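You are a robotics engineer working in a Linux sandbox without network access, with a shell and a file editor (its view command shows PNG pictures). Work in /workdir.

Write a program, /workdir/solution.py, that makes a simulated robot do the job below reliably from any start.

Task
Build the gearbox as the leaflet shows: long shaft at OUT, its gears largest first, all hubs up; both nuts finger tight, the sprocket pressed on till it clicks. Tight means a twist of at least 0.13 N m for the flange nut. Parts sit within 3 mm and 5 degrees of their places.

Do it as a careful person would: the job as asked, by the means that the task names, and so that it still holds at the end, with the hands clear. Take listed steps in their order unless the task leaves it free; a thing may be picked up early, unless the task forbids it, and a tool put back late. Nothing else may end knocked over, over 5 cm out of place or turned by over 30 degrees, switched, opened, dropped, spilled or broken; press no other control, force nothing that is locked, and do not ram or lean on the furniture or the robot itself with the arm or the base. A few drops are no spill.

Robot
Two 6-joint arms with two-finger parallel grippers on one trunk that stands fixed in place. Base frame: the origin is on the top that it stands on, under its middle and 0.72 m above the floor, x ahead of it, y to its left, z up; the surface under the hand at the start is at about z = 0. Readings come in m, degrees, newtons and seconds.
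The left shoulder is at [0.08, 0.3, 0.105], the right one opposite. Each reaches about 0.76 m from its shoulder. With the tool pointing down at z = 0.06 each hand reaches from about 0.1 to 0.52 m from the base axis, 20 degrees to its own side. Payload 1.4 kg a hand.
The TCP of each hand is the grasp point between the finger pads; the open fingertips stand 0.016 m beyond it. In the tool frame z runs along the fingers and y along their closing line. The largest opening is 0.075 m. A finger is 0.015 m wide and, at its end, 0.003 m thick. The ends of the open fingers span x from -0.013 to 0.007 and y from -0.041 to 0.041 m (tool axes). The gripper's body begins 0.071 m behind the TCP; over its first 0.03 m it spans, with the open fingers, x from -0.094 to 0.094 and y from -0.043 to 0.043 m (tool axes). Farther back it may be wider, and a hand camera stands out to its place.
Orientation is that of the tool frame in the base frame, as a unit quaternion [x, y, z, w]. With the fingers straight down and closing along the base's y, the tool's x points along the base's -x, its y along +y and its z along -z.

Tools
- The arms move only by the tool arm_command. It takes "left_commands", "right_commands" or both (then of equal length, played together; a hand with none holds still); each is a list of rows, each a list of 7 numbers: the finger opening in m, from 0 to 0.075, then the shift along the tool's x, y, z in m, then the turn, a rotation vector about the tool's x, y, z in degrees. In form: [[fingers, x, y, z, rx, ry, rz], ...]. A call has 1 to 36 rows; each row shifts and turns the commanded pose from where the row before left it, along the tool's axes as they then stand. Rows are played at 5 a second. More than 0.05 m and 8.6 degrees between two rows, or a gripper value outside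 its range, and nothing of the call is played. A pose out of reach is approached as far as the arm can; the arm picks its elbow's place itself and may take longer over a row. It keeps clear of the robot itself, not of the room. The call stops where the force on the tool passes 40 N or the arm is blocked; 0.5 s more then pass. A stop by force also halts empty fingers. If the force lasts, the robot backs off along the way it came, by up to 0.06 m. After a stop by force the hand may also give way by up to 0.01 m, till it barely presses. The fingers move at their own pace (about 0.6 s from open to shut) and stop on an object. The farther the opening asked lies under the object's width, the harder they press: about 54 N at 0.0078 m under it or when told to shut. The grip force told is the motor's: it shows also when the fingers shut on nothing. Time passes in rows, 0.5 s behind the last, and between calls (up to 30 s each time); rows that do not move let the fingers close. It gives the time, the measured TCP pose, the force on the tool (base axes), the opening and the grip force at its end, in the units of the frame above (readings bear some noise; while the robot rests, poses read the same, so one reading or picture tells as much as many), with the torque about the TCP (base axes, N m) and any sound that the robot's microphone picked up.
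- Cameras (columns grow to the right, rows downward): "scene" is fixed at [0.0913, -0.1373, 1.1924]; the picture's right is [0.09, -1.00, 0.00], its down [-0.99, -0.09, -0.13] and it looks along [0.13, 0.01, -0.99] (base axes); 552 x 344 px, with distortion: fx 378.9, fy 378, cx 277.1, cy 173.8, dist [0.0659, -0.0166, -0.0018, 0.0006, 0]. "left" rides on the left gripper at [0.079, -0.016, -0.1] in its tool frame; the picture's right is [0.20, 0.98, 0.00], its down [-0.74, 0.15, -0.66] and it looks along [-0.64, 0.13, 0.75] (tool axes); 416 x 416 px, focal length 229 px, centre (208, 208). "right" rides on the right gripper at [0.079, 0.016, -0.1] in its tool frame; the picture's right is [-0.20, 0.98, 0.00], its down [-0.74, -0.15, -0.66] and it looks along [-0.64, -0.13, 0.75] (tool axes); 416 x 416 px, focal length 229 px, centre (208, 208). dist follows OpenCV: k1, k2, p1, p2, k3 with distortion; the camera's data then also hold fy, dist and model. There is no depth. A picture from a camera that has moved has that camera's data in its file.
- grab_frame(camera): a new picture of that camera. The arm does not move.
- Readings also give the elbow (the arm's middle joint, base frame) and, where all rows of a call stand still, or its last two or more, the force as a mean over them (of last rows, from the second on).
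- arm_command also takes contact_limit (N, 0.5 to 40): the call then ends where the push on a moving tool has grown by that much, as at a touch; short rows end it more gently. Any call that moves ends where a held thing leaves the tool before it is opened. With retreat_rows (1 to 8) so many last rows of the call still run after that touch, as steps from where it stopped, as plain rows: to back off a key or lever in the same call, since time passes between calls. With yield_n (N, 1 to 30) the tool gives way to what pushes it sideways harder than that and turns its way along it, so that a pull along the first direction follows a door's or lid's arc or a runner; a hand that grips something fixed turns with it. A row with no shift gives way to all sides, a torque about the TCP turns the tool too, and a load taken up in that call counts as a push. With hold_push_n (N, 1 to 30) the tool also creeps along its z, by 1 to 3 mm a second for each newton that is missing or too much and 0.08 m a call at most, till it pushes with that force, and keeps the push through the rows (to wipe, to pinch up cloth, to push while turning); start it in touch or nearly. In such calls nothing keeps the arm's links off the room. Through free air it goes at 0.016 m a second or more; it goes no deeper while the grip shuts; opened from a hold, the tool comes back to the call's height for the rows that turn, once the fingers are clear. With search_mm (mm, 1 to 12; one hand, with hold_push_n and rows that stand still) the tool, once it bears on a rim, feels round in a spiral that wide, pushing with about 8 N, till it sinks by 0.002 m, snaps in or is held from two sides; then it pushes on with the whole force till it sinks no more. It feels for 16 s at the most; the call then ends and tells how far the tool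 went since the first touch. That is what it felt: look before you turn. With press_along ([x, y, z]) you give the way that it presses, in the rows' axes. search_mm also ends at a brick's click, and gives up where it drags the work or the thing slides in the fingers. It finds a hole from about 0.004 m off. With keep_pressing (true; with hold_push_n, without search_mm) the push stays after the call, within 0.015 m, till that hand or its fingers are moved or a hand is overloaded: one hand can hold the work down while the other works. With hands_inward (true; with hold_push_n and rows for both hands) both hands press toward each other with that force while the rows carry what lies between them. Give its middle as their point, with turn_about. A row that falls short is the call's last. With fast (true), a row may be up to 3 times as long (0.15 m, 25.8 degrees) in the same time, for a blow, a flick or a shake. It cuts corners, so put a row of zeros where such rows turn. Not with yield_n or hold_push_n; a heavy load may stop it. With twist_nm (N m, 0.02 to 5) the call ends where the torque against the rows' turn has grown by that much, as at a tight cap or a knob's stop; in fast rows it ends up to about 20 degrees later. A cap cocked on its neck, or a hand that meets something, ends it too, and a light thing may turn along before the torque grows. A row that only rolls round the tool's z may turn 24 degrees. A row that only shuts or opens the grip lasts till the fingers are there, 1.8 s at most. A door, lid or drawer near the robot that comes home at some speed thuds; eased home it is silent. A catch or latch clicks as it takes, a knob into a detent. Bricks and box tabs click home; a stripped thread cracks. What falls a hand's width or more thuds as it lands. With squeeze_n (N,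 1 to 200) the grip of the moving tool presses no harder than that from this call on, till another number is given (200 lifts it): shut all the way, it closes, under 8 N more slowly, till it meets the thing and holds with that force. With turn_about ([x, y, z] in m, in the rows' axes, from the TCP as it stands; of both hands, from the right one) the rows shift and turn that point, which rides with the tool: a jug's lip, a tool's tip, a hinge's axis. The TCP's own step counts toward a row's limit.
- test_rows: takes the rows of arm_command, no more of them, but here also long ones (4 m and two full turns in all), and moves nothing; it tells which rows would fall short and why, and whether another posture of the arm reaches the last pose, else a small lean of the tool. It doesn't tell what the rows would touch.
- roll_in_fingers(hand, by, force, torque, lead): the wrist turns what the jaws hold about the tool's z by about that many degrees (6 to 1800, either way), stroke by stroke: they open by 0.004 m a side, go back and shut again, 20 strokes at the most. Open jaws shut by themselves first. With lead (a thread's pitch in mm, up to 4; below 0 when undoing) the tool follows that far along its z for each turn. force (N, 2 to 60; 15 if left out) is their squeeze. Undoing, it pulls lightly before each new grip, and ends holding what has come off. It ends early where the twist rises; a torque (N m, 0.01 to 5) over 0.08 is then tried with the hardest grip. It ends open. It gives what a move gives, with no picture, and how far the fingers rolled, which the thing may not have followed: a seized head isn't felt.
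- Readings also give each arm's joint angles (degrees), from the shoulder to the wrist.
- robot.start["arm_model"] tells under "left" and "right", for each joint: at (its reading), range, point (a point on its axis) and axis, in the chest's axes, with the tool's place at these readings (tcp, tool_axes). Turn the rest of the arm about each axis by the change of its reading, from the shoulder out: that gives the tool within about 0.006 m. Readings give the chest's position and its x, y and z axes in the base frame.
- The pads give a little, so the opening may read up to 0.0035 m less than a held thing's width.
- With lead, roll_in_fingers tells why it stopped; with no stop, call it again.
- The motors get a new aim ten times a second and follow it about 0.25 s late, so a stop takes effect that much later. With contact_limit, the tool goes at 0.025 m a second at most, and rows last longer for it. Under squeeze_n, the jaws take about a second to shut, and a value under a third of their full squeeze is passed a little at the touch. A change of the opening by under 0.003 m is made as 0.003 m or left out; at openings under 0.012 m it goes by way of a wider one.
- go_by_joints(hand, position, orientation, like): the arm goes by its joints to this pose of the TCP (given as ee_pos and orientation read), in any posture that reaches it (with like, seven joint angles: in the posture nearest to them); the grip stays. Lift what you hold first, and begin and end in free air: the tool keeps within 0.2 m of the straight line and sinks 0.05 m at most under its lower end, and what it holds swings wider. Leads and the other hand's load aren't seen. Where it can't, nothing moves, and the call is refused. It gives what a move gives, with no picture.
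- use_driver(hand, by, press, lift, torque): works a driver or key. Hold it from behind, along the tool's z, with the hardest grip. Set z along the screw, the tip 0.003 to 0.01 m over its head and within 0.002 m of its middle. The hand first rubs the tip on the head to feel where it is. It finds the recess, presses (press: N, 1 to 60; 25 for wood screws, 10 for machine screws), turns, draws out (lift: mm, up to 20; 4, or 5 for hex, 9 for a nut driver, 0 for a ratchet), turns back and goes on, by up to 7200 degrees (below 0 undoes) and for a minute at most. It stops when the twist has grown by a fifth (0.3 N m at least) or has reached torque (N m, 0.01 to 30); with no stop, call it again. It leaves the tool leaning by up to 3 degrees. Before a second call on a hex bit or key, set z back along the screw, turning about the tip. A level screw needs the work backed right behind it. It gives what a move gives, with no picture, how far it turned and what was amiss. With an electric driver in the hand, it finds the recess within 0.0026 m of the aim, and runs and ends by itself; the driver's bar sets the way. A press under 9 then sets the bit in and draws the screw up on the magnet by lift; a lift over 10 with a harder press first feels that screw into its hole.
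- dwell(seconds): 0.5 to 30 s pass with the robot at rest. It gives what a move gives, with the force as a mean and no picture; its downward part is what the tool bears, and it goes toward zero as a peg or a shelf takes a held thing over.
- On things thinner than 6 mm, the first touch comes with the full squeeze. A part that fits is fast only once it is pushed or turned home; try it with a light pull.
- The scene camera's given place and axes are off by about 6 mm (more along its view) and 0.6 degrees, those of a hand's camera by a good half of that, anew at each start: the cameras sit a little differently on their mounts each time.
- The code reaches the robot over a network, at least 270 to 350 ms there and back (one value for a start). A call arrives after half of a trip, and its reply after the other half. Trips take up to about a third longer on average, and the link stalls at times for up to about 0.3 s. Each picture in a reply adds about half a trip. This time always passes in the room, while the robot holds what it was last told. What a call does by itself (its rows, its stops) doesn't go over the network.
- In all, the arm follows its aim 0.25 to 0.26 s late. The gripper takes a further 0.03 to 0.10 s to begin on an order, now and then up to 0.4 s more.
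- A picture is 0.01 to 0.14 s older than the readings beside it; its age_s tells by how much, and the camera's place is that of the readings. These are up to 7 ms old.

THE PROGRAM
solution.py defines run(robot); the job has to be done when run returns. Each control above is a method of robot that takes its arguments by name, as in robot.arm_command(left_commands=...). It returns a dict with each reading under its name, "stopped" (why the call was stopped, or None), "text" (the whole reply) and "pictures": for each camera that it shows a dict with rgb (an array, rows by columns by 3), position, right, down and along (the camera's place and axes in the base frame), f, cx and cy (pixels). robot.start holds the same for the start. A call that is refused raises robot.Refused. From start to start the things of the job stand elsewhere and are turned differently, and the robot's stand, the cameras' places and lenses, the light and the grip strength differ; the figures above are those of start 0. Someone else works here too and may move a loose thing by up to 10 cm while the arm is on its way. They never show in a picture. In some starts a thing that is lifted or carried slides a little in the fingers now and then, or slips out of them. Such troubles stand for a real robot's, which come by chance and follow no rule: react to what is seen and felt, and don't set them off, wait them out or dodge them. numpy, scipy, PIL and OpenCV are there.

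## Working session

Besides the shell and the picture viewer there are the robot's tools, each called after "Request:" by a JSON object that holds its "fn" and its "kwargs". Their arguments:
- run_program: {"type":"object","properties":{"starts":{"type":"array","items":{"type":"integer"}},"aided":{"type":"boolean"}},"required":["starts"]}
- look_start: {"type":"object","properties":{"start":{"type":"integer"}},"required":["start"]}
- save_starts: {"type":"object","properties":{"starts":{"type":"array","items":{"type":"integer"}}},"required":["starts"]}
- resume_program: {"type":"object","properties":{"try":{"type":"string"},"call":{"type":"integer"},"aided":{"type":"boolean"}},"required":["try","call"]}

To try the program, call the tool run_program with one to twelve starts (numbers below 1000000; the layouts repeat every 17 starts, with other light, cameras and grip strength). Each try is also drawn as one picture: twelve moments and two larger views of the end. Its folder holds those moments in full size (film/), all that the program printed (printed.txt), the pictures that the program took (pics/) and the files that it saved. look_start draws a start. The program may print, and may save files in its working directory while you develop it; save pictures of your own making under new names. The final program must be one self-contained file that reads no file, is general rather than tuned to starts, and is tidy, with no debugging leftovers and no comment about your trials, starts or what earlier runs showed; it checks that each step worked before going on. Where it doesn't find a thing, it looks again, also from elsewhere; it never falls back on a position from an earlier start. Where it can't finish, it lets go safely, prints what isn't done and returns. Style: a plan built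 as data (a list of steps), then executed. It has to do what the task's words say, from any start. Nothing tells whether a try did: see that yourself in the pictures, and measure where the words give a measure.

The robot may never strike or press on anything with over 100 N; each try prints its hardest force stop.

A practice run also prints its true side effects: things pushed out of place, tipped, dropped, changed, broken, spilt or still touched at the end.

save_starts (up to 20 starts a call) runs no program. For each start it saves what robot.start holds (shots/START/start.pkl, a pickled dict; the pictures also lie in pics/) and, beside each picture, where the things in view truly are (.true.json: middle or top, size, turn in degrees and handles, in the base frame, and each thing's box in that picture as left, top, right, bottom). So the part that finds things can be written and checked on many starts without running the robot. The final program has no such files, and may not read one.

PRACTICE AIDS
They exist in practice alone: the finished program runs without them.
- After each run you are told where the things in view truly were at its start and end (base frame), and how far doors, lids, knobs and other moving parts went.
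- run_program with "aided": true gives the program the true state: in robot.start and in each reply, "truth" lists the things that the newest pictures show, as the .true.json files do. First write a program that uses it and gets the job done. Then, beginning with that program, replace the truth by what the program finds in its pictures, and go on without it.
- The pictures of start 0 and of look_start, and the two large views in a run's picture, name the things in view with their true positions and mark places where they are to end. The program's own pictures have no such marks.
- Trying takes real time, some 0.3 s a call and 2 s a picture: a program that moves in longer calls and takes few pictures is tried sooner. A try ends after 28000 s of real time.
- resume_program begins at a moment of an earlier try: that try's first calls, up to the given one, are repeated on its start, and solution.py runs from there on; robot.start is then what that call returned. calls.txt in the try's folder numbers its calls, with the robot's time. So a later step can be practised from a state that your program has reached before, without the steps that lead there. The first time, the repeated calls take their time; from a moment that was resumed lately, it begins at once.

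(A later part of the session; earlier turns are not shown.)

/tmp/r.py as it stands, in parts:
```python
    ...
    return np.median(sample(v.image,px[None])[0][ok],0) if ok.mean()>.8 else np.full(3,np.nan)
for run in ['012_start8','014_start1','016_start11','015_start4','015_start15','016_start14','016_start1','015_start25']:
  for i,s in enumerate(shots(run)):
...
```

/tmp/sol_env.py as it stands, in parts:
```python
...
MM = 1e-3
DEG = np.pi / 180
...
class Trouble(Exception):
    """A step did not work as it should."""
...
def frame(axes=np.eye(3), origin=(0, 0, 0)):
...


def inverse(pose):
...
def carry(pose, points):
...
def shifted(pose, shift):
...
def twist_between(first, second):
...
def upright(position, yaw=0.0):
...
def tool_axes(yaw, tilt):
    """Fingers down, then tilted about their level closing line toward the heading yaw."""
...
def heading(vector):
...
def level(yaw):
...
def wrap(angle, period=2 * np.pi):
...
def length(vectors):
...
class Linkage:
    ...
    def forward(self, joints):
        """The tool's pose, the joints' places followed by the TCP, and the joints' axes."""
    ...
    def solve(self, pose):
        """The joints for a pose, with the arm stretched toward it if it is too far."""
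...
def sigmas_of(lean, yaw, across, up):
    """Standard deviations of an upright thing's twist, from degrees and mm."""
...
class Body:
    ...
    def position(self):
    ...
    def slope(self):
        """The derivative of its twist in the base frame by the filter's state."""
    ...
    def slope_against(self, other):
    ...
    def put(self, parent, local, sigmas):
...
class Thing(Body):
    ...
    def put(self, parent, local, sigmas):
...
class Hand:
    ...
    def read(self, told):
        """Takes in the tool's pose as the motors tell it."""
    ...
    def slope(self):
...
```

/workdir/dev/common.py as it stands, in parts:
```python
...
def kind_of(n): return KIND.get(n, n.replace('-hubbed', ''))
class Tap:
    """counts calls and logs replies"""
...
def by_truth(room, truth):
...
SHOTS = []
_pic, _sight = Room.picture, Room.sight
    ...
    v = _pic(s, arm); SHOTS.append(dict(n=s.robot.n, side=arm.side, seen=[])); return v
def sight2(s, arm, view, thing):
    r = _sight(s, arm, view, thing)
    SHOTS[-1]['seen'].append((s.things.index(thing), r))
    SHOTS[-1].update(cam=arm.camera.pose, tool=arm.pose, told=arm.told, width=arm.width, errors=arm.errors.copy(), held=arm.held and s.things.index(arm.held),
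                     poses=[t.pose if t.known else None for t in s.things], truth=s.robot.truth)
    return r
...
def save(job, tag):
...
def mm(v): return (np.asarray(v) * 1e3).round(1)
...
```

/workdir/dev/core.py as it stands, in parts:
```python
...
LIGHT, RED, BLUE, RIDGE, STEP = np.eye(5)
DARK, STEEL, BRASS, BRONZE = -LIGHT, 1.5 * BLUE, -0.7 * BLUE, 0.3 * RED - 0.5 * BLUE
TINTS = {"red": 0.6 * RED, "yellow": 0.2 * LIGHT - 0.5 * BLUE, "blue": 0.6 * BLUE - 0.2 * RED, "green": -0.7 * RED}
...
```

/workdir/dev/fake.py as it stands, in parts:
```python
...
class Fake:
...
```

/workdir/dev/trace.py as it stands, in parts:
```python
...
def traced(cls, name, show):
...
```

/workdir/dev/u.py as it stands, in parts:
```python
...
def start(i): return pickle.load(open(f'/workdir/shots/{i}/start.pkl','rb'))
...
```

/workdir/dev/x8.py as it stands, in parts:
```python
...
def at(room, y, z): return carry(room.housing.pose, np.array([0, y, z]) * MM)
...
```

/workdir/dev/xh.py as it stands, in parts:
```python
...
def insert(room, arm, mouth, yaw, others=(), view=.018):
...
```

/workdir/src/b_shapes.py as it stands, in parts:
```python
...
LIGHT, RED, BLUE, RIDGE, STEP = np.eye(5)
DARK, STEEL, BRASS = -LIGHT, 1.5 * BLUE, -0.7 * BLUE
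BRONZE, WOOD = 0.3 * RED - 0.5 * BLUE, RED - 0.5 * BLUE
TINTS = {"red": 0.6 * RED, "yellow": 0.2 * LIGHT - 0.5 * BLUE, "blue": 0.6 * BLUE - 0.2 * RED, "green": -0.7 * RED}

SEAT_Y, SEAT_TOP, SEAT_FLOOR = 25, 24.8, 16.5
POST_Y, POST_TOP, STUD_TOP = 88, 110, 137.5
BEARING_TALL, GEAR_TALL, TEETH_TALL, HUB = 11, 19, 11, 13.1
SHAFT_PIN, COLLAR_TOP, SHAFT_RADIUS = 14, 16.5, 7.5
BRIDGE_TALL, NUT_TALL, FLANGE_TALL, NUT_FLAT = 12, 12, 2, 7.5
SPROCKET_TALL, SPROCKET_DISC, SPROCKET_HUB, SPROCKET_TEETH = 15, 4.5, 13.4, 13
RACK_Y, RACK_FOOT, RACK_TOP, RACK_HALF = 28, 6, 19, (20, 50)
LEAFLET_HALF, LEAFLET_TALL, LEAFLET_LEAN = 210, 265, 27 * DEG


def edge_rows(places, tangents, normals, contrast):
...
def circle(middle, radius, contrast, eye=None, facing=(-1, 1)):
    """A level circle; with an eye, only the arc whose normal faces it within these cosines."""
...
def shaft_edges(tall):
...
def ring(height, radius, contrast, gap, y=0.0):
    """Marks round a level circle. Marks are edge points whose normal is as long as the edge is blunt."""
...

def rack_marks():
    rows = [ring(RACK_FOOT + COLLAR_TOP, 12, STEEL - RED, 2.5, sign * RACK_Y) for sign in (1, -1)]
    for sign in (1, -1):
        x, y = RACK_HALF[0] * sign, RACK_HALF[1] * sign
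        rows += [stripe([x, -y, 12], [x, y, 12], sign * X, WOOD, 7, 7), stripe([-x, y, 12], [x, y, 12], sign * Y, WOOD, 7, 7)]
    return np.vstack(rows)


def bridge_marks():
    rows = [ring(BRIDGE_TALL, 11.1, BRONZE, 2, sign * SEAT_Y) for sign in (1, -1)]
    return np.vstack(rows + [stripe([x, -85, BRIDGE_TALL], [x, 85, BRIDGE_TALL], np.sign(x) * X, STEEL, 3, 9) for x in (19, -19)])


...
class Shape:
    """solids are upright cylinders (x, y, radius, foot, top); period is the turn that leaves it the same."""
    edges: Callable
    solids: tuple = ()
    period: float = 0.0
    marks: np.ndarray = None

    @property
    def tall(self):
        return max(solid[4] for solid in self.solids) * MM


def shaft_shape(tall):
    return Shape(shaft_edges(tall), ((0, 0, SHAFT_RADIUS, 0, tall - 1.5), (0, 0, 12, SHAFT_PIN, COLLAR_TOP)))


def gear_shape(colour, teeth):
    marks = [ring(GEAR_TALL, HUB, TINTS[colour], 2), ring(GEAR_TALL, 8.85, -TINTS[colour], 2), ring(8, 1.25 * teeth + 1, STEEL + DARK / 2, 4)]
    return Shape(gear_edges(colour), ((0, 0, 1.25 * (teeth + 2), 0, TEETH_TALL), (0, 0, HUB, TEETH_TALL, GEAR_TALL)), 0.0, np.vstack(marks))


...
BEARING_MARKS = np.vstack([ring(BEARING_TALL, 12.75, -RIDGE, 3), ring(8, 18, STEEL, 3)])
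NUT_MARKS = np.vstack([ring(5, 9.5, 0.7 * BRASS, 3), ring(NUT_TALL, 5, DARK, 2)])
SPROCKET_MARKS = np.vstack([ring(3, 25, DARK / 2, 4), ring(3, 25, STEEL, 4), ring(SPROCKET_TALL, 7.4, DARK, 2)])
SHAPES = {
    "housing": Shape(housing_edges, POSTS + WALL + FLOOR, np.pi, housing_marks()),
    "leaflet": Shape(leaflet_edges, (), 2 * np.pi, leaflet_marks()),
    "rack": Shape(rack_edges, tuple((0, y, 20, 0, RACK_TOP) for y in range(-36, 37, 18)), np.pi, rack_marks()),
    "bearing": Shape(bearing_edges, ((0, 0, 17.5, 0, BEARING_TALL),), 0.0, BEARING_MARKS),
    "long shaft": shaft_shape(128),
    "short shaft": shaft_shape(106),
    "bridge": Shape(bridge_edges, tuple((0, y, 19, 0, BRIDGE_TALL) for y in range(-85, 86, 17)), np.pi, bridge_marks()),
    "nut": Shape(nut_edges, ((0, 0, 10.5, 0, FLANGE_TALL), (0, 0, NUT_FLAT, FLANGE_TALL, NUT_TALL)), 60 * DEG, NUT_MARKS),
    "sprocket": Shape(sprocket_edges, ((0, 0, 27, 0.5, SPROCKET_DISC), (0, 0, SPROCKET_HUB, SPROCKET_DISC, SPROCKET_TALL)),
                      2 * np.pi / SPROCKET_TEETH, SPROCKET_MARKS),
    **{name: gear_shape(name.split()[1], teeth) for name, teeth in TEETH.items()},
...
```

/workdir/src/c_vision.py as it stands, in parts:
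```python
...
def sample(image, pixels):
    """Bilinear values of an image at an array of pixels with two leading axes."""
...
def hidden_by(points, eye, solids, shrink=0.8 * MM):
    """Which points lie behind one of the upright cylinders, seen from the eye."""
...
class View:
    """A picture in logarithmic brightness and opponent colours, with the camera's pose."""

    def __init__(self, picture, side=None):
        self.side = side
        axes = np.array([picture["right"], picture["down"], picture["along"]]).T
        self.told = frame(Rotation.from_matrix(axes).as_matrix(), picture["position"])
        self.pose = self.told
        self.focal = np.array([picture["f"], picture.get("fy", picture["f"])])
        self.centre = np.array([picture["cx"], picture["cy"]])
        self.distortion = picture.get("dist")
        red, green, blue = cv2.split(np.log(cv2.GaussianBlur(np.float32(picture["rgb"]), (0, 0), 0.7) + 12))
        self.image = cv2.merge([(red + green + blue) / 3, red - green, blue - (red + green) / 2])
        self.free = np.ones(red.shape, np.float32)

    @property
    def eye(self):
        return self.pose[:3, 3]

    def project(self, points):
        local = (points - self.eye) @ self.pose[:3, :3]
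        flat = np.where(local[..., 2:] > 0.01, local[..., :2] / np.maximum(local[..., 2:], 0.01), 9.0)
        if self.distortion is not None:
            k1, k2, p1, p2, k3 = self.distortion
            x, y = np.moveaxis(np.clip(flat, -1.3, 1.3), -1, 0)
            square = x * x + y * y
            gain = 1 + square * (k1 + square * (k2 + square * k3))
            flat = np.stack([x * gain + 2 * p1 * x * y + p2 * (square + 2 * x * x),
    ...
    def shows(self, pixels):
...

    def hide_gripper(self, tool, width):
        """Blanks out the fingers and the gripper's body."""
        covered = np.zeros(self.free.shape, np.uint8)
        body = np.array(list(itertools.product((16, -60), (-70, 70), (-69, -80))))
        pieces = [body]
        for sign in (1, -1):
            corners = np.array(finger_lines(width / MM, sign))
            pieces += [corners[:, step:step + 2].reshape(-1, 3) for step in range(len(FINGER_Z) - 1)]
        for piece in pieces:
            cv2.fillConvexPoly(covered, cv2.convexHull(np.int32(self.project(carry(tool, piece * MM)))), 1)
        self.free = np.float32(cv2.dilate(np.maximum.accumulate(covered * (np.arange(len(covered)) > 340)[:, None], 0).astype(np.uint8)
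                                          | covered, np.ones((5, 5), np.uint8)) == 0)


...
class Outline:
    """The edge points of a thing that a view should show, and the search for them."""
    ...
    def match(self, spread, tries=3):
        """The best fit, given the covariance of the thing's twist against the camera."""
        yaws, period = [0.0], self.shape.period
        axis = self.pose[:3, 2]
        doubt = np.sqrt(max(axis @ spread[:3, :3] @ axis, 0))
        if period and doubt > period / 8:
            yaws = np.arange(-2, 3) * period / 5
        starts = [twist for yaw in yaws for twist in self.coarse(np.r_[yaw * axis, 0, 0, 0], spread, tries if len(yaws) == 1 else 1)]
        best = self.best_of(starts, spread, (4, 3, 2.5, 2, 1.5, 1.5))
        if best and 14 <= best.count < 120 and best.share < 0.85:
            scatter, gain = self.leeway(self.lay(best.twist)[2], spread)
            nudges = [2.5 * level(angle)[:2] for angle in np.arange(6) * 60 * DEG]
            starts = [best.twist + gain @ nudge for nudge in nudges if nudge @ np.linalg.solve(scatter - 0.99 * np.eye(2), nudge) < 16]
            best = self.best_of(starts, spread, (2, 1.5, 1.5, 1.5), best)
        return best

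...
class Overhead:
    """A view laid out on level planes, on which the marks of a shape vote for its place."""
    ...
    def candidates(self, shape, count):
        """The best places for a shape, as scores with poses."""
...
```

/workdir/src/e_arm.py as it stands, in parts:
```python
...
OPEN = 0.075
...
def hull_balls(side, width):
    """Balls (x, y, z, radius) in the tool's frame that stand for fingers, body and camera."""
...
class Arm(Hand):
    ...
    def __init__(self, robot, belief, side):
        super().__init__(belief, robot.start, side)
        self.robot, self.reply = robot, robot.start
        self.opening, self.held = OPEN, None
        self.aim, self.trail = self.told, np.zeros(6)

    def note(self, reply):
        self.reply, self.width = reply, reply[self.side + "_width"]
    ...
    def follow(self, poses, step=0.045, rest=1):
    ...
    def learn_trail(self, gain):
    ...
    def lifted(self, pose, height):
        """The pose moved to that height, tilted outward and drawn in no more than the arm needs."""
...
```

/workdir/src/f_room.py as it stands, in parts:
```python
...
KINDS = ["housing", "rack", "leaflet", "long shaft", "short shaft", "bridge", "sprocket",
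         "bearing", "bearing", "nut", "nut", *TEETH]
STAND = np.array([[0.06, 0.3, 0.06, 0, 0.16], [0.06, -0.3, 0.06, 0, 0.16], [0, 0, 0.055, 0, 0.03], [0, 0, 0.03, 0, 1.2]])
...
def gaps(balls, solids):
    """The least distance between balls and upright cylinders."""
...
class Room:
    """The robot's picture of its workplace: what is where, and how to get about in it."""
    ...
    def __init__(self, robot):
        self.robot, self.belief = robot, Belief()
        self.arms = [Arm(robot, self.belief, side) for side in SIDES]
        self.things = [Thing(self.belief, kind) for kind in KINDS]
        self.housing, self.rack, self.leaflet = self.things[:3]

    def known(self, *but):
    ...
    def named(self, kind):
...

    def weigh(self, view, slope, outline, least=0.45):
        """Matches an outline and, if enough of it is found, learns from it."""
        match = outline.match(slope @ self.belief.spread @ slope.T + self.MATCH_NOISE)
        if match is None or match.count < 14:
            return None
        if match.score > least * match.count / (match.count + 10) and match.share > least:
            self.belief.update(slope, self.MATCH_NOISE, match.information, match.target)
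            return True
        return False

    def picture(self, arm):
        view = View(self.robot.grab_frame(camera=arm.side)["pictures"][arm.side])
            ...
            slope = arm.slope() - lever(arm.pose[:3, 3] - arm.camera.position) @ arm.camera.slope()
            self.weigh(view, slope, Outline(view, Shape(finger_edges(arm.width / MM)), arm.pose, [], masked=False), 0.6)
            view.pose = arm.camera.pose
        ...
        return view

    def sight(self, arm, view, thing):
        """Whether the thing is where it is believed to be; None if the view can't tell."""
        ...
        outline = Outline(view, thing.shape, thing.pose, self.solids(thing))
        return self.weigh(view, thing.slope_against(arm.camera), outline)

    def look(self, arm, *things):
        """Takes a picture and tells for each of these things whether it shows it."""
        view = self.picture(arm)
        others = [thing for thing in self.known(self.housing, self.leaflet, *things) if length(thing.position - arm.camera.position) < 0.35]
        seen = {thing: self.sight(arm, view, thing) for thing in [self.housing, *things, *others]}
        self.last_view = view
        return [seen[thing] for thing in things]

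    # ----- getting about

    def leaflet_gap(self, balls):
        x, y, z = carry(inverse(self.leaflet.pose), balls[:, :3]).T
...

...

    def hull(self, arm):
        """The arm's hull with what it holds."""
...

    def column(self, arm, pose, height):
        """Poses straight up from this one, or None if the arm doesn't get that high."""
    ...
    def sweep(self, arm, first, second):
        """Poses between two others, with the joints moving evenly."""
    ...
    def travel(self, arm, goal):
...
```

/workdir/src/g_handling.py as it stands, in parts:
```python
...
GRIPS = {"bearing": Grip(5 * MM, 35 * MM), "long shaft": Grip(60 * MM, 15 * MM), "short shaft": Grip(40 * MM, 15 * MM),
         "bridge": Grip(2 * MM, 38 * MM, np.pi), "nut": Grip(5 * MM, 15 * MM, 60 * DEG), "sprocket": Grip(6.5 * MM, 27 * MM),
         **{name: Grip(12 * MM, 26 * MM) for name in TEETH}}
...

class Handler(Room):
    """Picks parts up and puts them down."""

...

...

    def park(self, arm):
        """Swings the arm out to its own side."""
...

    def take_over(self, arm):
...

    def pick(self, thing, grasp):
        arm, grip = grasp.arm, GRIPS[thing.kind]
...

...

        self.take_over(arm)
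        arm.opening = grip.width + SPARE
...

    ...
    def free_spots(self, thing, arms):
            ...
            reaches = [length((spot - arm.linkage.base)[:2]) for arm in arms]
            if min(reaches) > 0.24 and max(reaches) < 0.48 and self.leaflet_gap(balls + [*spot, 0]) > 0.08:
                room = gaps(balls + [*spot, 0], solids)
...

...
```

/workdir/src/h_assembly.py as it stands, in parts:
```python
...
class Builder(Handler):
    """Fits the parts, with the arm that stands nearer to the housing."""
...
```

View /workdir/v/b.png

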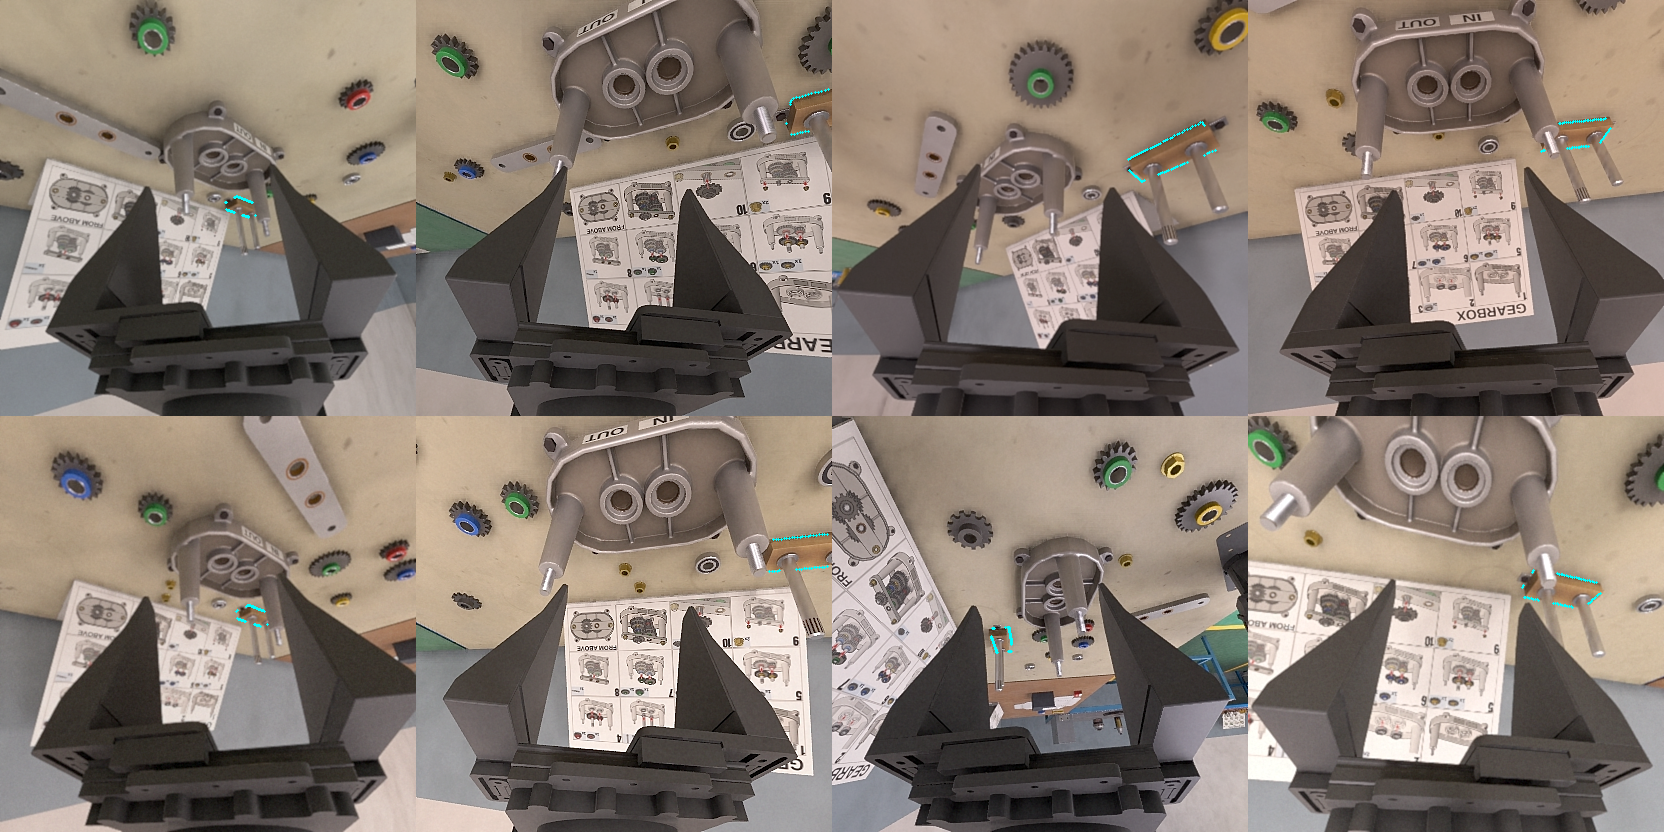

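```bash
cd /workdir/dev; sed -i "s/'012_start8','014_start1',//" /tmp/r.py; python /tmp/r.py
```

```text
green     36 [-0.7  -0.48 -0.19] [-0.88 -0.7  -0.48] [-0.04 -0.01  0.02]
table     189 [4.52 4.87 5.12] [0.11 0.14 0.21] [-0.32 -0.27 -0.15]
bearing   13 [-0.42 -0.16  0.09] [-0.07 -0.06 -0.04] [0.19 0.21 0.24]
nut       63 [-0.83 -0.58  0.01] [-0.    0.13  0.15] [-0.74 -0.63  0.02]
rack      20 [-0.5  -0.34 -0.28] [0.12 0.2  0.21] [-0.29 -0.27 -0.16]
bridge    12 [-0.06  0.04  0.23] [-0.06 -0.04 -0.03] [0.11 0.16 0.2 ]
bush      14 [-0.54 -0.4  -0.2 ] [-0.01  0.13  0.22] [-0.44 -0.15  0.07]
blue      15 [-0.66 -0.36 -0.31] [-0.55 -0.46 -0.36] [0.9  0.96 1.09]
body      14 [-0.64 -0.58 -0.47] [-0.03 -0.02 -0.  ] [0.11 0.14 0.16]
yellow    7 [-0.33 -0.16  0.09] [0.04 0.1  0.12] [-1.15 -1.05 -0.3 ]
red       5 [-0.79 -0.68 -0.59] [0.91 0.96 1.04] [-0.42 -0.39 -0.33]
sprocket  11 [-0.7  -0.58 -0.08] [-0.04 -0.02 -0.  ] [0.12 0.15 0.18]
```

```bash
cd /workdir; git mv 2>/dev/null; mv src/h_assembly.py src/i_assembly.py; mv src/g_handling.py src/h_handling.py; python - <<'E'
p='src/b_shapes.py'; s=open(p).read()
a=s.index('def rack_marks'); b=s.index('def bridge_marks'); s=s[:a]+s[b:]
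s=s.replace(", np.pi, rack_marks()),",", np.pi),")
s=s.replace('''    """solids are upright cylinders (x, y, radius, foot, top); period is the turn that leaves it the same."""''','''    """How a kind of thing looks and what room it takes.

    solids are upright cylinders (x, y, radius, foot, top); period is the turn that leaves it the same;
    paint is a circle (height, radius) and the hue there, against that of the bench.
    """''')
s=s.replace("    marks: np.ndarray = None\n","    marks: np.ndarray = None\n    paint: tuple = ()\n")
s=s.replace('''    return Shape(shaft_edges(tall), ((0, 0, SHAFT_RADIUS, 0, tall - 1.5), (0, 0, 12, SHAFT_PIN, COLLAR_TOP)))''','''    """Its marks and paint are those of a shaft that stands in the rack."""
    marks = [ring(RACK_FOOT + COLLAR_TOP, 12, STEEL - RED, 2.5), ring(RACK_FOOT + tall - 1.5, 7, STEEL, 2)]
    return Shape(shaft_edges(tall), ((0, 0, SHAFT_RADIUS, 0, tall - 1.5), (0, 0, 12, SHAFT_PIN, COLLAR_TOP)), 0.0,
                 np.vstack(marks), (RACK_TOP, 17, HUES["wood"]))''')
s=s.replace('''(0, 0, HUB, TEETH_TALL, GEAR_TALL)), 0.0, np.vstack(marks))''','''(0, 0, HUB, TEETH_TALL, GEAR_TALL)), 0.0,
                 np.vstack(marks), (GEAR_TALL, 11, HUES[colour]))''')
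s=s.replace("0.0, BEARING_MARKS),",'0.0, BEARING_MARKS, (BEARING_TALL, 9.3, HUES["steel"])),')
s=s.replace("np.pi, bridge_marks()),",'np.pi,\n                    bridge_marks(), (BRIDGE_TALL, 8, HUES["steel"])),')
s=s.replace("60 * DEG, NUT_MARKS),",'60 * DEG,\n                 NUT_MARKS, (6, 7, HUES["brass"])),')
s=s.replace("SPROCKET_TEETH, SPROCKET_MARKS),",'SPROCKET_TEETH, SPROCKET_MARKS, (SPROCKET_TALL, 11, HUES["steel"])),')
s=s.replace('''DARK, STEEL, BRASS = -LIGHT, 1.5 * BLUE, -0.7 * BLUE
BRONZE, WOOD = 0.3 * RED - 0.5 * BLUE, RED - 0.5 * BLUE''',"DARK, STEEL, BRASS, BRONZE = -LIGHT, 1.5 * BLUE, -0.7 * BLUE, 0.3 * RED - 0.5 * BLUE")
s=s.replace('''"green": -0.7 * RED}
''','''"green": -0.7 * RED}
HUES = {"red": (0.96, -0.39), "yellow": (0.1, -1.05), "blue": (-0.46, 0.96), "green": (-0.7, 0.0),
        "steel": (-0.04, 0.16), "brass": (0.13, -0.6), "wood": (0.2, -0.25)}
''')
s=s.replace("LEAFLET_HALF, LEAFLET_TALL, LEAFLET_LEAN = 210, 265, 27 * DEG\n","LEAFLET_HALF, LEAFLET_TALL, LEAFLET_LEAN = 210, 265, 27 * DEG\nBENCH_FRONT, BENCH_BACK, BENCH_HALF = -450, 390, 630\n")
open(p,'w').write(s)

p='src/c_vision.py'; s=open(p).read()
s=s.replace('''    def hide_gripper(''','''    def colours(self, points):
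        """The picture at those of the points that it shows."""
        pixels = self.project(points)
        return sample(self.image, pixels[None])[0][self.shows(pixels)]

    def paint_match(self, shape, pose):
        """From 0 to 1, how well a thing of that shape there would have the right hue."""
        height, radius, hue = shape.paint
        own, bench = (self.colours(pose[:3, 3] * [1, 1, 0] + circle(z * Z, r, LIGHT)[:, :3]) for z, r in ((height, radius), (0, 50)))
        if min(len(own), len(bench)) < 10:
            return 0.0
        miss = np.median(own, 0)[1:] - np.median(bench, 0)[1:] - hue
        return np.exp(-(length(miss) / (0.2 + 0.35 * length(hue))) ** 4)

    def hide_gripper(''')
s=s.replace('''        yaws, period = [0.0], self.shape.period
        axis = self.pose[:3, 2]
        doubt = np.sqrt(max(axis @ spread[:3, :3] @ axis, 0))
        if period and doubt > period / 8:
            yaws = np.arange(-2, 3) * period / 5
''','''        axis, period = self.pose[:3, 2], self.shape.period
        doubt = np.sqrt(max(axis @ spread[:3, :3] @ axis, 0))
        step = 4 * DEG if period >= np.pi else period / 5
        yaws = np.arange(-2, 3) * step if period and doubt > 0.6 * step else [0.0]
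''')
s=s.replace('''    def __init__(self, picture, side=None):
        self.side = side
''','''    def __init__(self, picture):
''')
open(p,'w').write(s)

p='src/e_arm.py'; s=open(p).read()
s=s.replace('''        self.aim, self.trail = self.told, np.zeros(6)
''','''        self.aim, self.trail = self.told, np.zeros(6)
        self.foot = self.linkage.base * [1, 1, 0]
''')
s+='''
    def bulk(self, pose):
        """A few upright cylinders that hold the whole arm at a pose."""
        spots = self.linkage.forward(self.linkage.solve(pose))[1]
        hand = np.array([[-30, 0, -80, 85], [0, 0, -15, 45], [80, 0, -110, 40]]) * MM
        limbs = np.vstack([np.linspace(spots[1], spots[2], 5), np.linspace(spots[2], spots[3], 5), spots[4]])
        x, y, z, radius = np.vstack([np.c_[carry(pose, hand[:, :3]), hand[:, 3]], np.c_[limbs, np.full(11, 0.045)]]).T
        return np.c_[x, y, radius, z - radius, z + radius]

    def poised(self, swing, reach, roll=0.0, tilt=0.0):
        """A pose above all that stands on the bench, or None."""
        return self.lifted(frame(tool_axes(swing + roll, tilt), self.foot + reach * level(swing)), 0.19)
'''
open(p,'w').write(s)

p='src/f_room.py'; s=open(p).read()
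s=s.replace('''        self.housing, self.rack, self.leaflet = self.things[:3]
''','''        self.housing, self.rack, self.leaflet, *self.parts = self.things
        self.rests, self.idle = {}, {arm: np.zeros((0, 5)) for arm in self.arms}

    @property
    def arm(self):
        """The arm that stands nearer to the housing."""
        return min(self.arms, key=lambda arm: length(arm.foot - self.housing.position))

    def other(self, arm):
        return self.arms[arm is self.arms[0]]
''')
s=s.replace('''    def weigh(self, view, slope, outline, least=0.45):
        """Matches an outline and, if enough of it is found, learns from it."""
        match = outline.match(slope @ self.belief.spread @ slope.T + self.MATCH_NOISE)''','''    def weigh(self, slope, outline, least=0.45, window=None):
        """Matches an outline and, if enough of it is found, learns from it."""
        match = outline.match(slope @ self.belief.spread @ slope.T + self.MATCH_NOISE if window is None else np.diag(window ** 2))''')
s=s.replace("self.weigh(view, slope, Outline","self.weigh(slope, Outline")
s=s.replace("def sight(self, arm, view, thing):","def sight(self, arm, view, thing, window=None):").replace("return self.weigh(view, thing.slope_against(arm.camera), outline)","return self.weigh(thing.slope_against(arm.camera), outline, window=window)")
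s=s.replace('''        view = self.picture(arm)
        others = [thing for thing in self.known(self.housing, self.leaflet, *things) if length(thing.position - arm.camera.position) < 0.35]
        seen = {thing: self.sight(arm, view, thing) for thing in [self.housing, *things, *others]}
        self.last_view = view
        return [seen[thing] for thing in things]
''','''        self.view = self.picture(arm)
        others = [thing for thing in self.known(self.leaflet) if length(thing.position - arm.camera.position) < 0.38]
        self.seen = {thing: self.sight(arm, self.view, thing) for thing in dict.fromkeys([self.housing, *things, *others])}
        self.view.pose = arm.camera.pose
        return [self.seen[thing] for thing in things]
''')
s=s.replace("for arm in self.arms}\n\n    @property","for arm in self.arms}\n        self.view, self.seen = None, {}\n\n    @property")
a=s.index('    def leaflet_gap'); b=s.index('    def hull(')
s=s[:a]+'''    def leaflet_gaps(self, points):
        x, y, z = np.moveaxis(carry(inverse(self.leaflet.pose), points), -1, 0)
        before = z * np.sin(LEAFLET_LEAN) - x * np.cos(LEAFLET_LEAN)
        return np.max([before, abs(y) - LEAFLET_HALF * MM, z - LEAFLET_TALL * MM, x - 0.2], 0)

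    def wall_gaps(self, points):
        return BENCH_BACK * MM - carry(inverse(self.housing.pose), points)[:, 0]

    def clearance(self, arm, pose, hull, solids):
        """How near the arm comes to anything at that pose, with the other at rest; the fingers may touch the bench."""
        balls = arm.balls(pose, hull)
        middles, radii = balls[:, :3], balls[:, 3]
        return min(gaps(balls[:-3], solids), gaps(balls, self.idle[self.other(arm)]), (middles[:, 2] - radii)[radii > 0.0115].min(),
                   (self.leaflet_gaps(middles) - radii).min() - 0.005, (self.wall_gaps(middles) - radii).min() - 0.005)

'''+s[b:]
s+='''
    def choose_rest(self, arm):
        """A pose out to the arm's own side, as far round as the wall allows."""
        for swing, reach in itertools.product(np.arange(85, -30, -10) * DEG, (0.22, 0.17)):
            pose = arm.poised(np.sign(arm.foot[1]) * swing, reach, tilt=20 * DEG)
            if pose is not None and all(self.clearance(arm, way, self.hull(arm), STAND) > 0.025
                                        for way in self.sweep(arm, arm.pose, pose)[3:] + [pose]):
                break
        else:
            pose = arm.pose
        self.rests[arm], self.idle[arm] = pose, arm.bulk(pose)

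    def park(self, arm):
        if arm.miss(self.rests[arm]) > 0.03:
            self.travel(arm, self.rests[arm])
'''
open(p,'w').write(s)

open('src/g_search.py','w').write('''

# -------------------------------------------------------------------- search

PART_KINDS = list(dict.fromkeys(KINDS[3:]))


class Scout(Room):
    """Finds the housing with the scene camera and the parts with the hands' cameras."""

    def __init__(self, robot):
        super().__init__(robot)
        self.cells, self.outlooks = None, []

    def draw_in(self, arm, swing=0.0):
        """Lifts the hand and draws it toward the arm's foot, which needs no knowledge of the room."""
        goal = arm.poised(heading(arm.pose[:3, 3] - arm.foot) + swing, 0.17, tilt=20 * DEG)
        up = self.column(arm, arm.pose, 0.19)
        arm.follow(up + self.sweep(arm, up[-1], goal) + [goal])
        arm.learn_trail(0.9)

    def find_housing(self):
        """Finds the housing, and the leaflet behind it; moves the arms aside if they hide them."""
        for swing in (0.0, -30 * DEG, -30 * DEG):
            for arm in self.arms:
                self.draw_in(arm, np.sign(arm.foot[1]) * swing)
            view = View(self.robot.grab_frame(camera="scene")["pictures"]["scene"])
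            overhead = Overhead(view, [0.4, 0], 0.66, 0.004)
            score, pose = overhead.candidates(SHAPES["housing"], 1)[0]
            housing = upright(pose[:3, 3], wrap(heading(pose[:3, 0]), np.pi))
            leaflets = [pose for score, pose in overhead.candidates(SHAPES["leaflet"], 30)
                        if score > 0.55 and pose[:3, 0] @ housing[:3, 0] > 0.9 and 0.1 < (inverse(housing) @ pose)[0, 3] < 0.3]
            if score > 0.42 and leaflets:
                self.housing.put(None, housing, sigmas_of(0.02, 2.5, 14, 0.1))
                self.leaflet.put(self.housing, inverse(housing) @ leaflets[0], sigmas_of(0.1, 2, 10, 1))
                return
        raise Trouble("found no housing with a leaflet behind it")

    def get_bearings(self, arm, stops):
        """Learns how the arm errs from looks at the housing; a stop is a distance before it, and a roll."""
        self.park(self.other(arm))
        toward, seen = self.housing.position - arm.foot, 0
        for back, roll in stops:
            pose = arm.poised(heading(toward), max(length(toward) - back, 0.17), roll * DEG, 10 * DEG)
            if pose is not None and self.clearance(arm, pose, self.hull(arm), self.solids()) > 0.02:
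                self.travel(arm, pose)
                seen += bool(self.look(arm, self.housing)[0])
        return seen

    def vacant(self, point, view, *but):
        """Whether a part could stand there, in plain sight."""
        x, y, _ = carry(inverse(self.housing.pose), point) / MM
        sight = np.linspace(point, view.eye, 30)
        return (BENCH_FRONT < x < BENCH_BACK and abs(y) < BENCH_HALF and self.leaflet_gaps(sight).min() > 0.005
                and gaps(np.array([[*point[:2], 0.008, 0]]), self.solids(*but)) > 0.006)

    def discover(self, arm):
        """Goes through the last picture for parts that are not known to be where it shows them."""
        view, axis = self.view, self.view.pose[:3, 2]
        overhead = Overhead(view, view.eye + axis * 0.6 * view.eye[2], 0.26, 0.002)
        found = [(score * view.paint_match(SHAPES[kind], pose), kind, pose) for kind in PART_KINDS
                 for score, pose in overhead.candidates(SHAPES[kind], 8) if score > 0.3]
        for score, kind, pose in sorted(found, key=lambda entry: -entry[0]):
            spot = pose[:3, 3]
            rival = max((other for other, name, at in found if name != kind and length(at[:3, 3] - spot) < 0.02), default=0)
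            astray = [part for part in self.parts if part.kind == kind and not self.seen.get(part) and
                      (not part.known or not part.parent and length(part.position - spot) < 0.16)]
            if score > max(0.4, rival + 0.07) and astray:
                part = min(astray, key=lambda part: (part.known and length(part.position - spot) > 0.03, not part.known))
                if self.vacant(spot, view, part, *[self.rack] * ("shaft" in kind)):
                    self.adopt(arm, part, shifted(pose, ("shaft" in kind) * RACK_FOOT * MM * Z))
        shafts = self.named("long shaft"), self.named("short shaft")
        if not self.rack.known and all(shaft.known for shaft in shafts):
            first, second = (shaft.position * [1, 1, 0] for shaft in shafts)
            self.rack.put(None, upright((first + second) / 2, heading(second - first) - np.pi / 2), sigmas_of(0.05, 3, 10, 0.2))

    def adopt(self, arm, part, pose):
        """Puts a part at a pose if its outline fits there."""
        yaw = 2 if part.shape.period >= np.pi else 30 * bool(part.shape.period)
        window = sigmas_of(0.5, yaw, 2, 1)
        match = Outline(self.view, part.shape, pose, self.solids(part)).match(np.diag(window ** 2))
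        if match and match.count >= 14 and match.share > 0.55:
            part.put(None, pose, sigmas_of(0.3, yaw, 100, 0.3))
            self.seen[part] = part.known = bool(self.sight(arm, self.view, part, window))
            self.view.pose = arm.camera.pose

    def coverage(self, view):
        """How well a view shows a part on each cell of the bench."""
        sight = view.eye - self.cells
        quality = np.clip((0.48 - length(sight)) / 0.12, 0, 1) * np.clip((sight[:, 2] / length(sight) - 0.45) / 0.25, 0, 1)
        for offset in (X, -X, Y, -Y):
            near = np.flatnonzero(quality)
            if len(near):
                quality[near] *= view.shows(view.project(self.cells[near] + 0.03 * offset))
        near = np.flatnonzero(quality)
        quality[near] *= ~hidden_by(self.cells[near], view.eye, self.solids(*self.parts), -0.012)
        quality[near] *= self.leaflet_gaps(np.linspace(self.cells[near], view.eye, 12)).min(0) > 0.01
        return quality

    def plan_outlooks(self):
        """Lists the poses from which a hand can look at the bench, with what each would show."""
        grid = itertools.product(range(BENCH_FRONT + 50, BENCH_BACK - 30, 30), range(90 - BENCH_HALF, BENCH_HALF - 60, 30), [10])
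        cells = carry(self.housing.pose, np.array(list(grid)) * MM)
        self.cells = np.array([cell for cell in cells if self.leaflet_gaps(cell) > 0.02 and gaps(np.array([[*cell, 0]]), self.solids()) > 0.01])
        for arm in self.arms:
            view, hull, solids = View(self.robot.start["pictures"][arm.side]), hull_balls(arm.side, OPEN), self.solids()
            view.pose = arm.camera.pose
            view.hide_gripper(arm.pose, OPEN)
            for swing, reach, roll in itertools.product(np.arange(-130, 131, 15) * DEG, np.arange(0.18, 0.55, 0.07), np.arange(-90, 91, 45) * DEG):
                pose = arm.poised(swing, reach, roll)
                if pose is not None and self.clearance(arm, pose, hull, solids) > 0.03:
                    view.pose = pose @ arm.camera.local
                    self.outlooks.append((arm, pose, self.coverage(view)))

    def search(self, wanted, around=None, looks=24):
        """Looks where most of the bench is still unseen, or most of it round a point, until these parts are known."""
        chances = np.ones(len(self.cells)) if around is None else np.exp(-length(self.cells - around * [1, 1, 0]) / 0.06)
        outlooks = list(self.outlooks)

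        def worth(outlook):
            arm, pose, quality = outlook
            return chances @ quality / (1 + length(twist_between(arm.pose, pose)[:3]) / 5 + length((arm.pose - pose)[:3, 3])
                                        + (self.other(arm).miss(self.rests[self.other(arm)]) > 0.03) / 2)

        for _ in range(looks):
            if all(part.known for part in wanted):
                break
            arm, pose, _ = outlooks.pop(int(np.argmax([worth(outlook) for outlook in outlooks])))
            self.park(self.other(arm))
            arm.opening = OPEN
            try:
                self.travel(arm, pose)
            except Trouble:
                continue
            self.look(arm)
            self.discover(arm)
            chances *= 1 - 0.9 * self.coverage(self.view)

    def survey(self):
        self.find_housing()
        for arm in self.arms:
            self.choose_rest(arm)
        self.get_bearings(self.other(self.arm), ((0.2, 0), (0.17, 25), (0.2, -25)))
        if self.get_bearings(self.arm, ((0.12, 0), (0.06, 0), (0.04, 25), (0.06, -25))) < 2:
            raise Trouble("the hand's camera does not show the housing")
        self.plan_outlooks()
        self.search(self.parts)
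''')

p='src/h_handling.py'; s=open(p).read()
s=s.replace("class Handler(Room):","class Handler(Scout):")
a=s.index('    def park('); b=s.index('    def pick('); s=s[:a]+s[b:]
s=s.replace("self.take_over(arm)","self.park(self.other(arm))").replace("self.leaflet_gap(balls + [*spot, 0]) > 0.08","self.leaflet_gaps(balls[:, :3] + spot).min() > 0.11")
open(p,'w').write(s)
p='src/i_assembly.py'; s=open(p).read()
s=s.replace('''    @property
    def arm(self):
        return min(self.arms, key=lambda arm: length(arm.linkage.base - self.housing.position))

''','')
open(p,'w').write(s)
p='dev/common.py'; s=open(p).read()
s=s.replace("def sight2(s, arm, view, thing):\n    r = _sight(s, arm, view, thing)","def sight2(s, arm, view, thing, *a):\n    r = _sight(s, arm, view, thing, *a)")
open(p,'w').write(s)
open('dev/x9.py','w').write('''
traced(Scout, 'adopt', lambda s, r, arm, th, pose: f"{th.kind} {s.seen.get(th)} {mm(pose[:2, 3])}")
def report(room):
    T = {}
    for t in room.robot.start.get('truth', []) + ALL: T.setdefault(kind_of(t['name']), []).append(t)
    bad = []
    for th in room.parts:
        d = min((length(np.array(t['centre'][:2]) - th.position[:2]) for t in T.get(th.kind, [])), default=9) if th.known else -1
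        if not 0 <= d < .009: bad.append((th.kind, round(d * 1e3), mm(th.position[:2])))
    print('H', mm(room.housing.position[:2]), round(heading(room.housing.pose[:3, 0]) / DEG, 1), 'looks', len(SHOTS), 'bad', bad, 'rests', [round(heading(p[:3, 3] - a.foot) / DEG) for a, p in room.rests.items()])
ALL = []
_look = Room.look
def look3(s, *a):
    r = _look(s, *a); ALL.extend(s.robot.truth or []); return r
Room.look = look3
def run(robot):
    room = Builder(Tap(robot))
    try:
        room.survey(); report(room); save(room, 'survey')
    except Trouble as e:
        print('ended:', e)
    finally:
        pickle.dump(SHOTS, open('shots.pkl', 'wb'))
''')
E
python dev/build.py common.py trace.py xs.py x9.py; cat > /tmp/r.py <<'E'
import sys;sys.path.insert(0,'/workdir/dev')
from fake import *
for i in (14,13,9,1,8):
    rb=Fake(i); room=Builder(rb); by_truth(room,rb.truth); t0=time.time()
    for p in room.things[1:2]+room.parts: p.known=False
    for a in room.arms: room.draw_in(a)
    for a in room.arms: room.choose_rest(a)
    room.plan_outlooks()
    cov=np.max([q for a,p,q in room.outlooks],0)
    print(i,[(round(heading(p[:3, 3] - a.foot) / DEG),length((p[:3,3]-a.foot)[:2]).round(2),(a.linkage.solve(p)/DEG).round()) for a, p in room.rests.items()],len(room.outlooks),len(room.cells),(cov>.5).mean(),time.time()-t0)
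    print([round(cov[np.argmin(length(room.cells-p.position))],1) for p in room.parts])
E
python /tmp/r.py
```

```text
14 [(85, np.float64(0.22), array([ 85., -18.,  15., -16.,  -0.,   0.])), (-85, np.float64(0.17), array([-85., -28.,  20., -12.,   0.,  -0.]))] 647 766 0.9660574412532638 1.9032704830169678
[np.float64(1.0), np.float64(1.0), np.float64(1.0), np.float64(1.0), np.float64(1.0), np.float64(1.0), np.float64(1.0), np.float64(1.0), np.float64(1.0), np.float64(1.0), np.float64(1.0), np.float64(1.0), np.float64(1.0), np.float64(1.0), np.float64(1.0), np.float64(1.0)]
13 [(85, np.float64(0.17), array([ 85., -28.,  20., -12.,  -0.,   0.])), (-85, np.float64(0.22), array([-85., -18.,  15., -16.,   0.,  -0.]))] 652 780 0.9346153846153846 1.9063911437988281
[np.float64(1.0), np.float64(1.0), np.float64(1.0), np.float64(1.0), np.float64(1.0), np.float64(1.0), np.float64(1.0), np.float64(1.0), np.float64(1.0), np.float64(1.0), np.float64(1.0), np.float64(1.0), np.float64(1.0), np.float64(1.0), np.float64(1.0), np.float64(1.0)]
9 [(85, np.float64(0.22), array([ 85., -18.,  15., -17.,  -0.,   0.])), (-85, np.float64(0.22), array([-85., -18.,  15., -17.,   0.,  -0.]))] 709 780 0.9179487179487179 1.9424121379852295
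[np.float64(1.0), np.float64(1.0), np.float64(1.0), np.float64(1.0), np.float64(1.0), np.float64(0.6), np.float64(1.0), np.float64(1.0), np.float64(1.0), np.float64(1.0), np.float64(1.0), np.float64(1.0), np.float64(1.0), np.float64(1.0), np.float64(1.0), np.float64(1.0)]
1 [(85, np.float64(0.22), array([ 85., -18.,  15., -17.,  -0.,   0.])), (-85, np.float64(0.22), array([-85., -18.,  15., -17.,   0.,  -0.]))] 900 776 0.9832474226804123 2.285815477371216
[np.float64(1.0), np.float64(1.0), np.float64(1.0), np.float64(1.0), np.float64(1.0), np.float64(1.0), np.float64(1.0), np.float64(1.0), np.float64(1.0), np.float64(1.0), np.float64(1.0), np.float64(1.0), np.float64(1.0), np.float64(1.0), np.float64(1.0), np.float64(1.0)]
8 [(85, np.float64(0.22), array([ 85., -18.,  15., -16.,  -0.,   0.])), (-85, np.float64(0.22), array([-85., -18.,  15., -16.,   0.,  -0.]))] 899 776 0.9922680412371134 2.7832369804382324
[np.float64(1.0), np.float64(1.0), np.float64(1.0), np.float64(1.0), np.float64(1.0), np.float64(1.0), np.float64(1.0), np.float64(1.0), np.float64(1.0), np.float64(1.0), np.float64(1.0), np.float64(1.0), np.float64(1.0), np.float64(1.0), np.float64(1.0), np.float64(1.0)]
```

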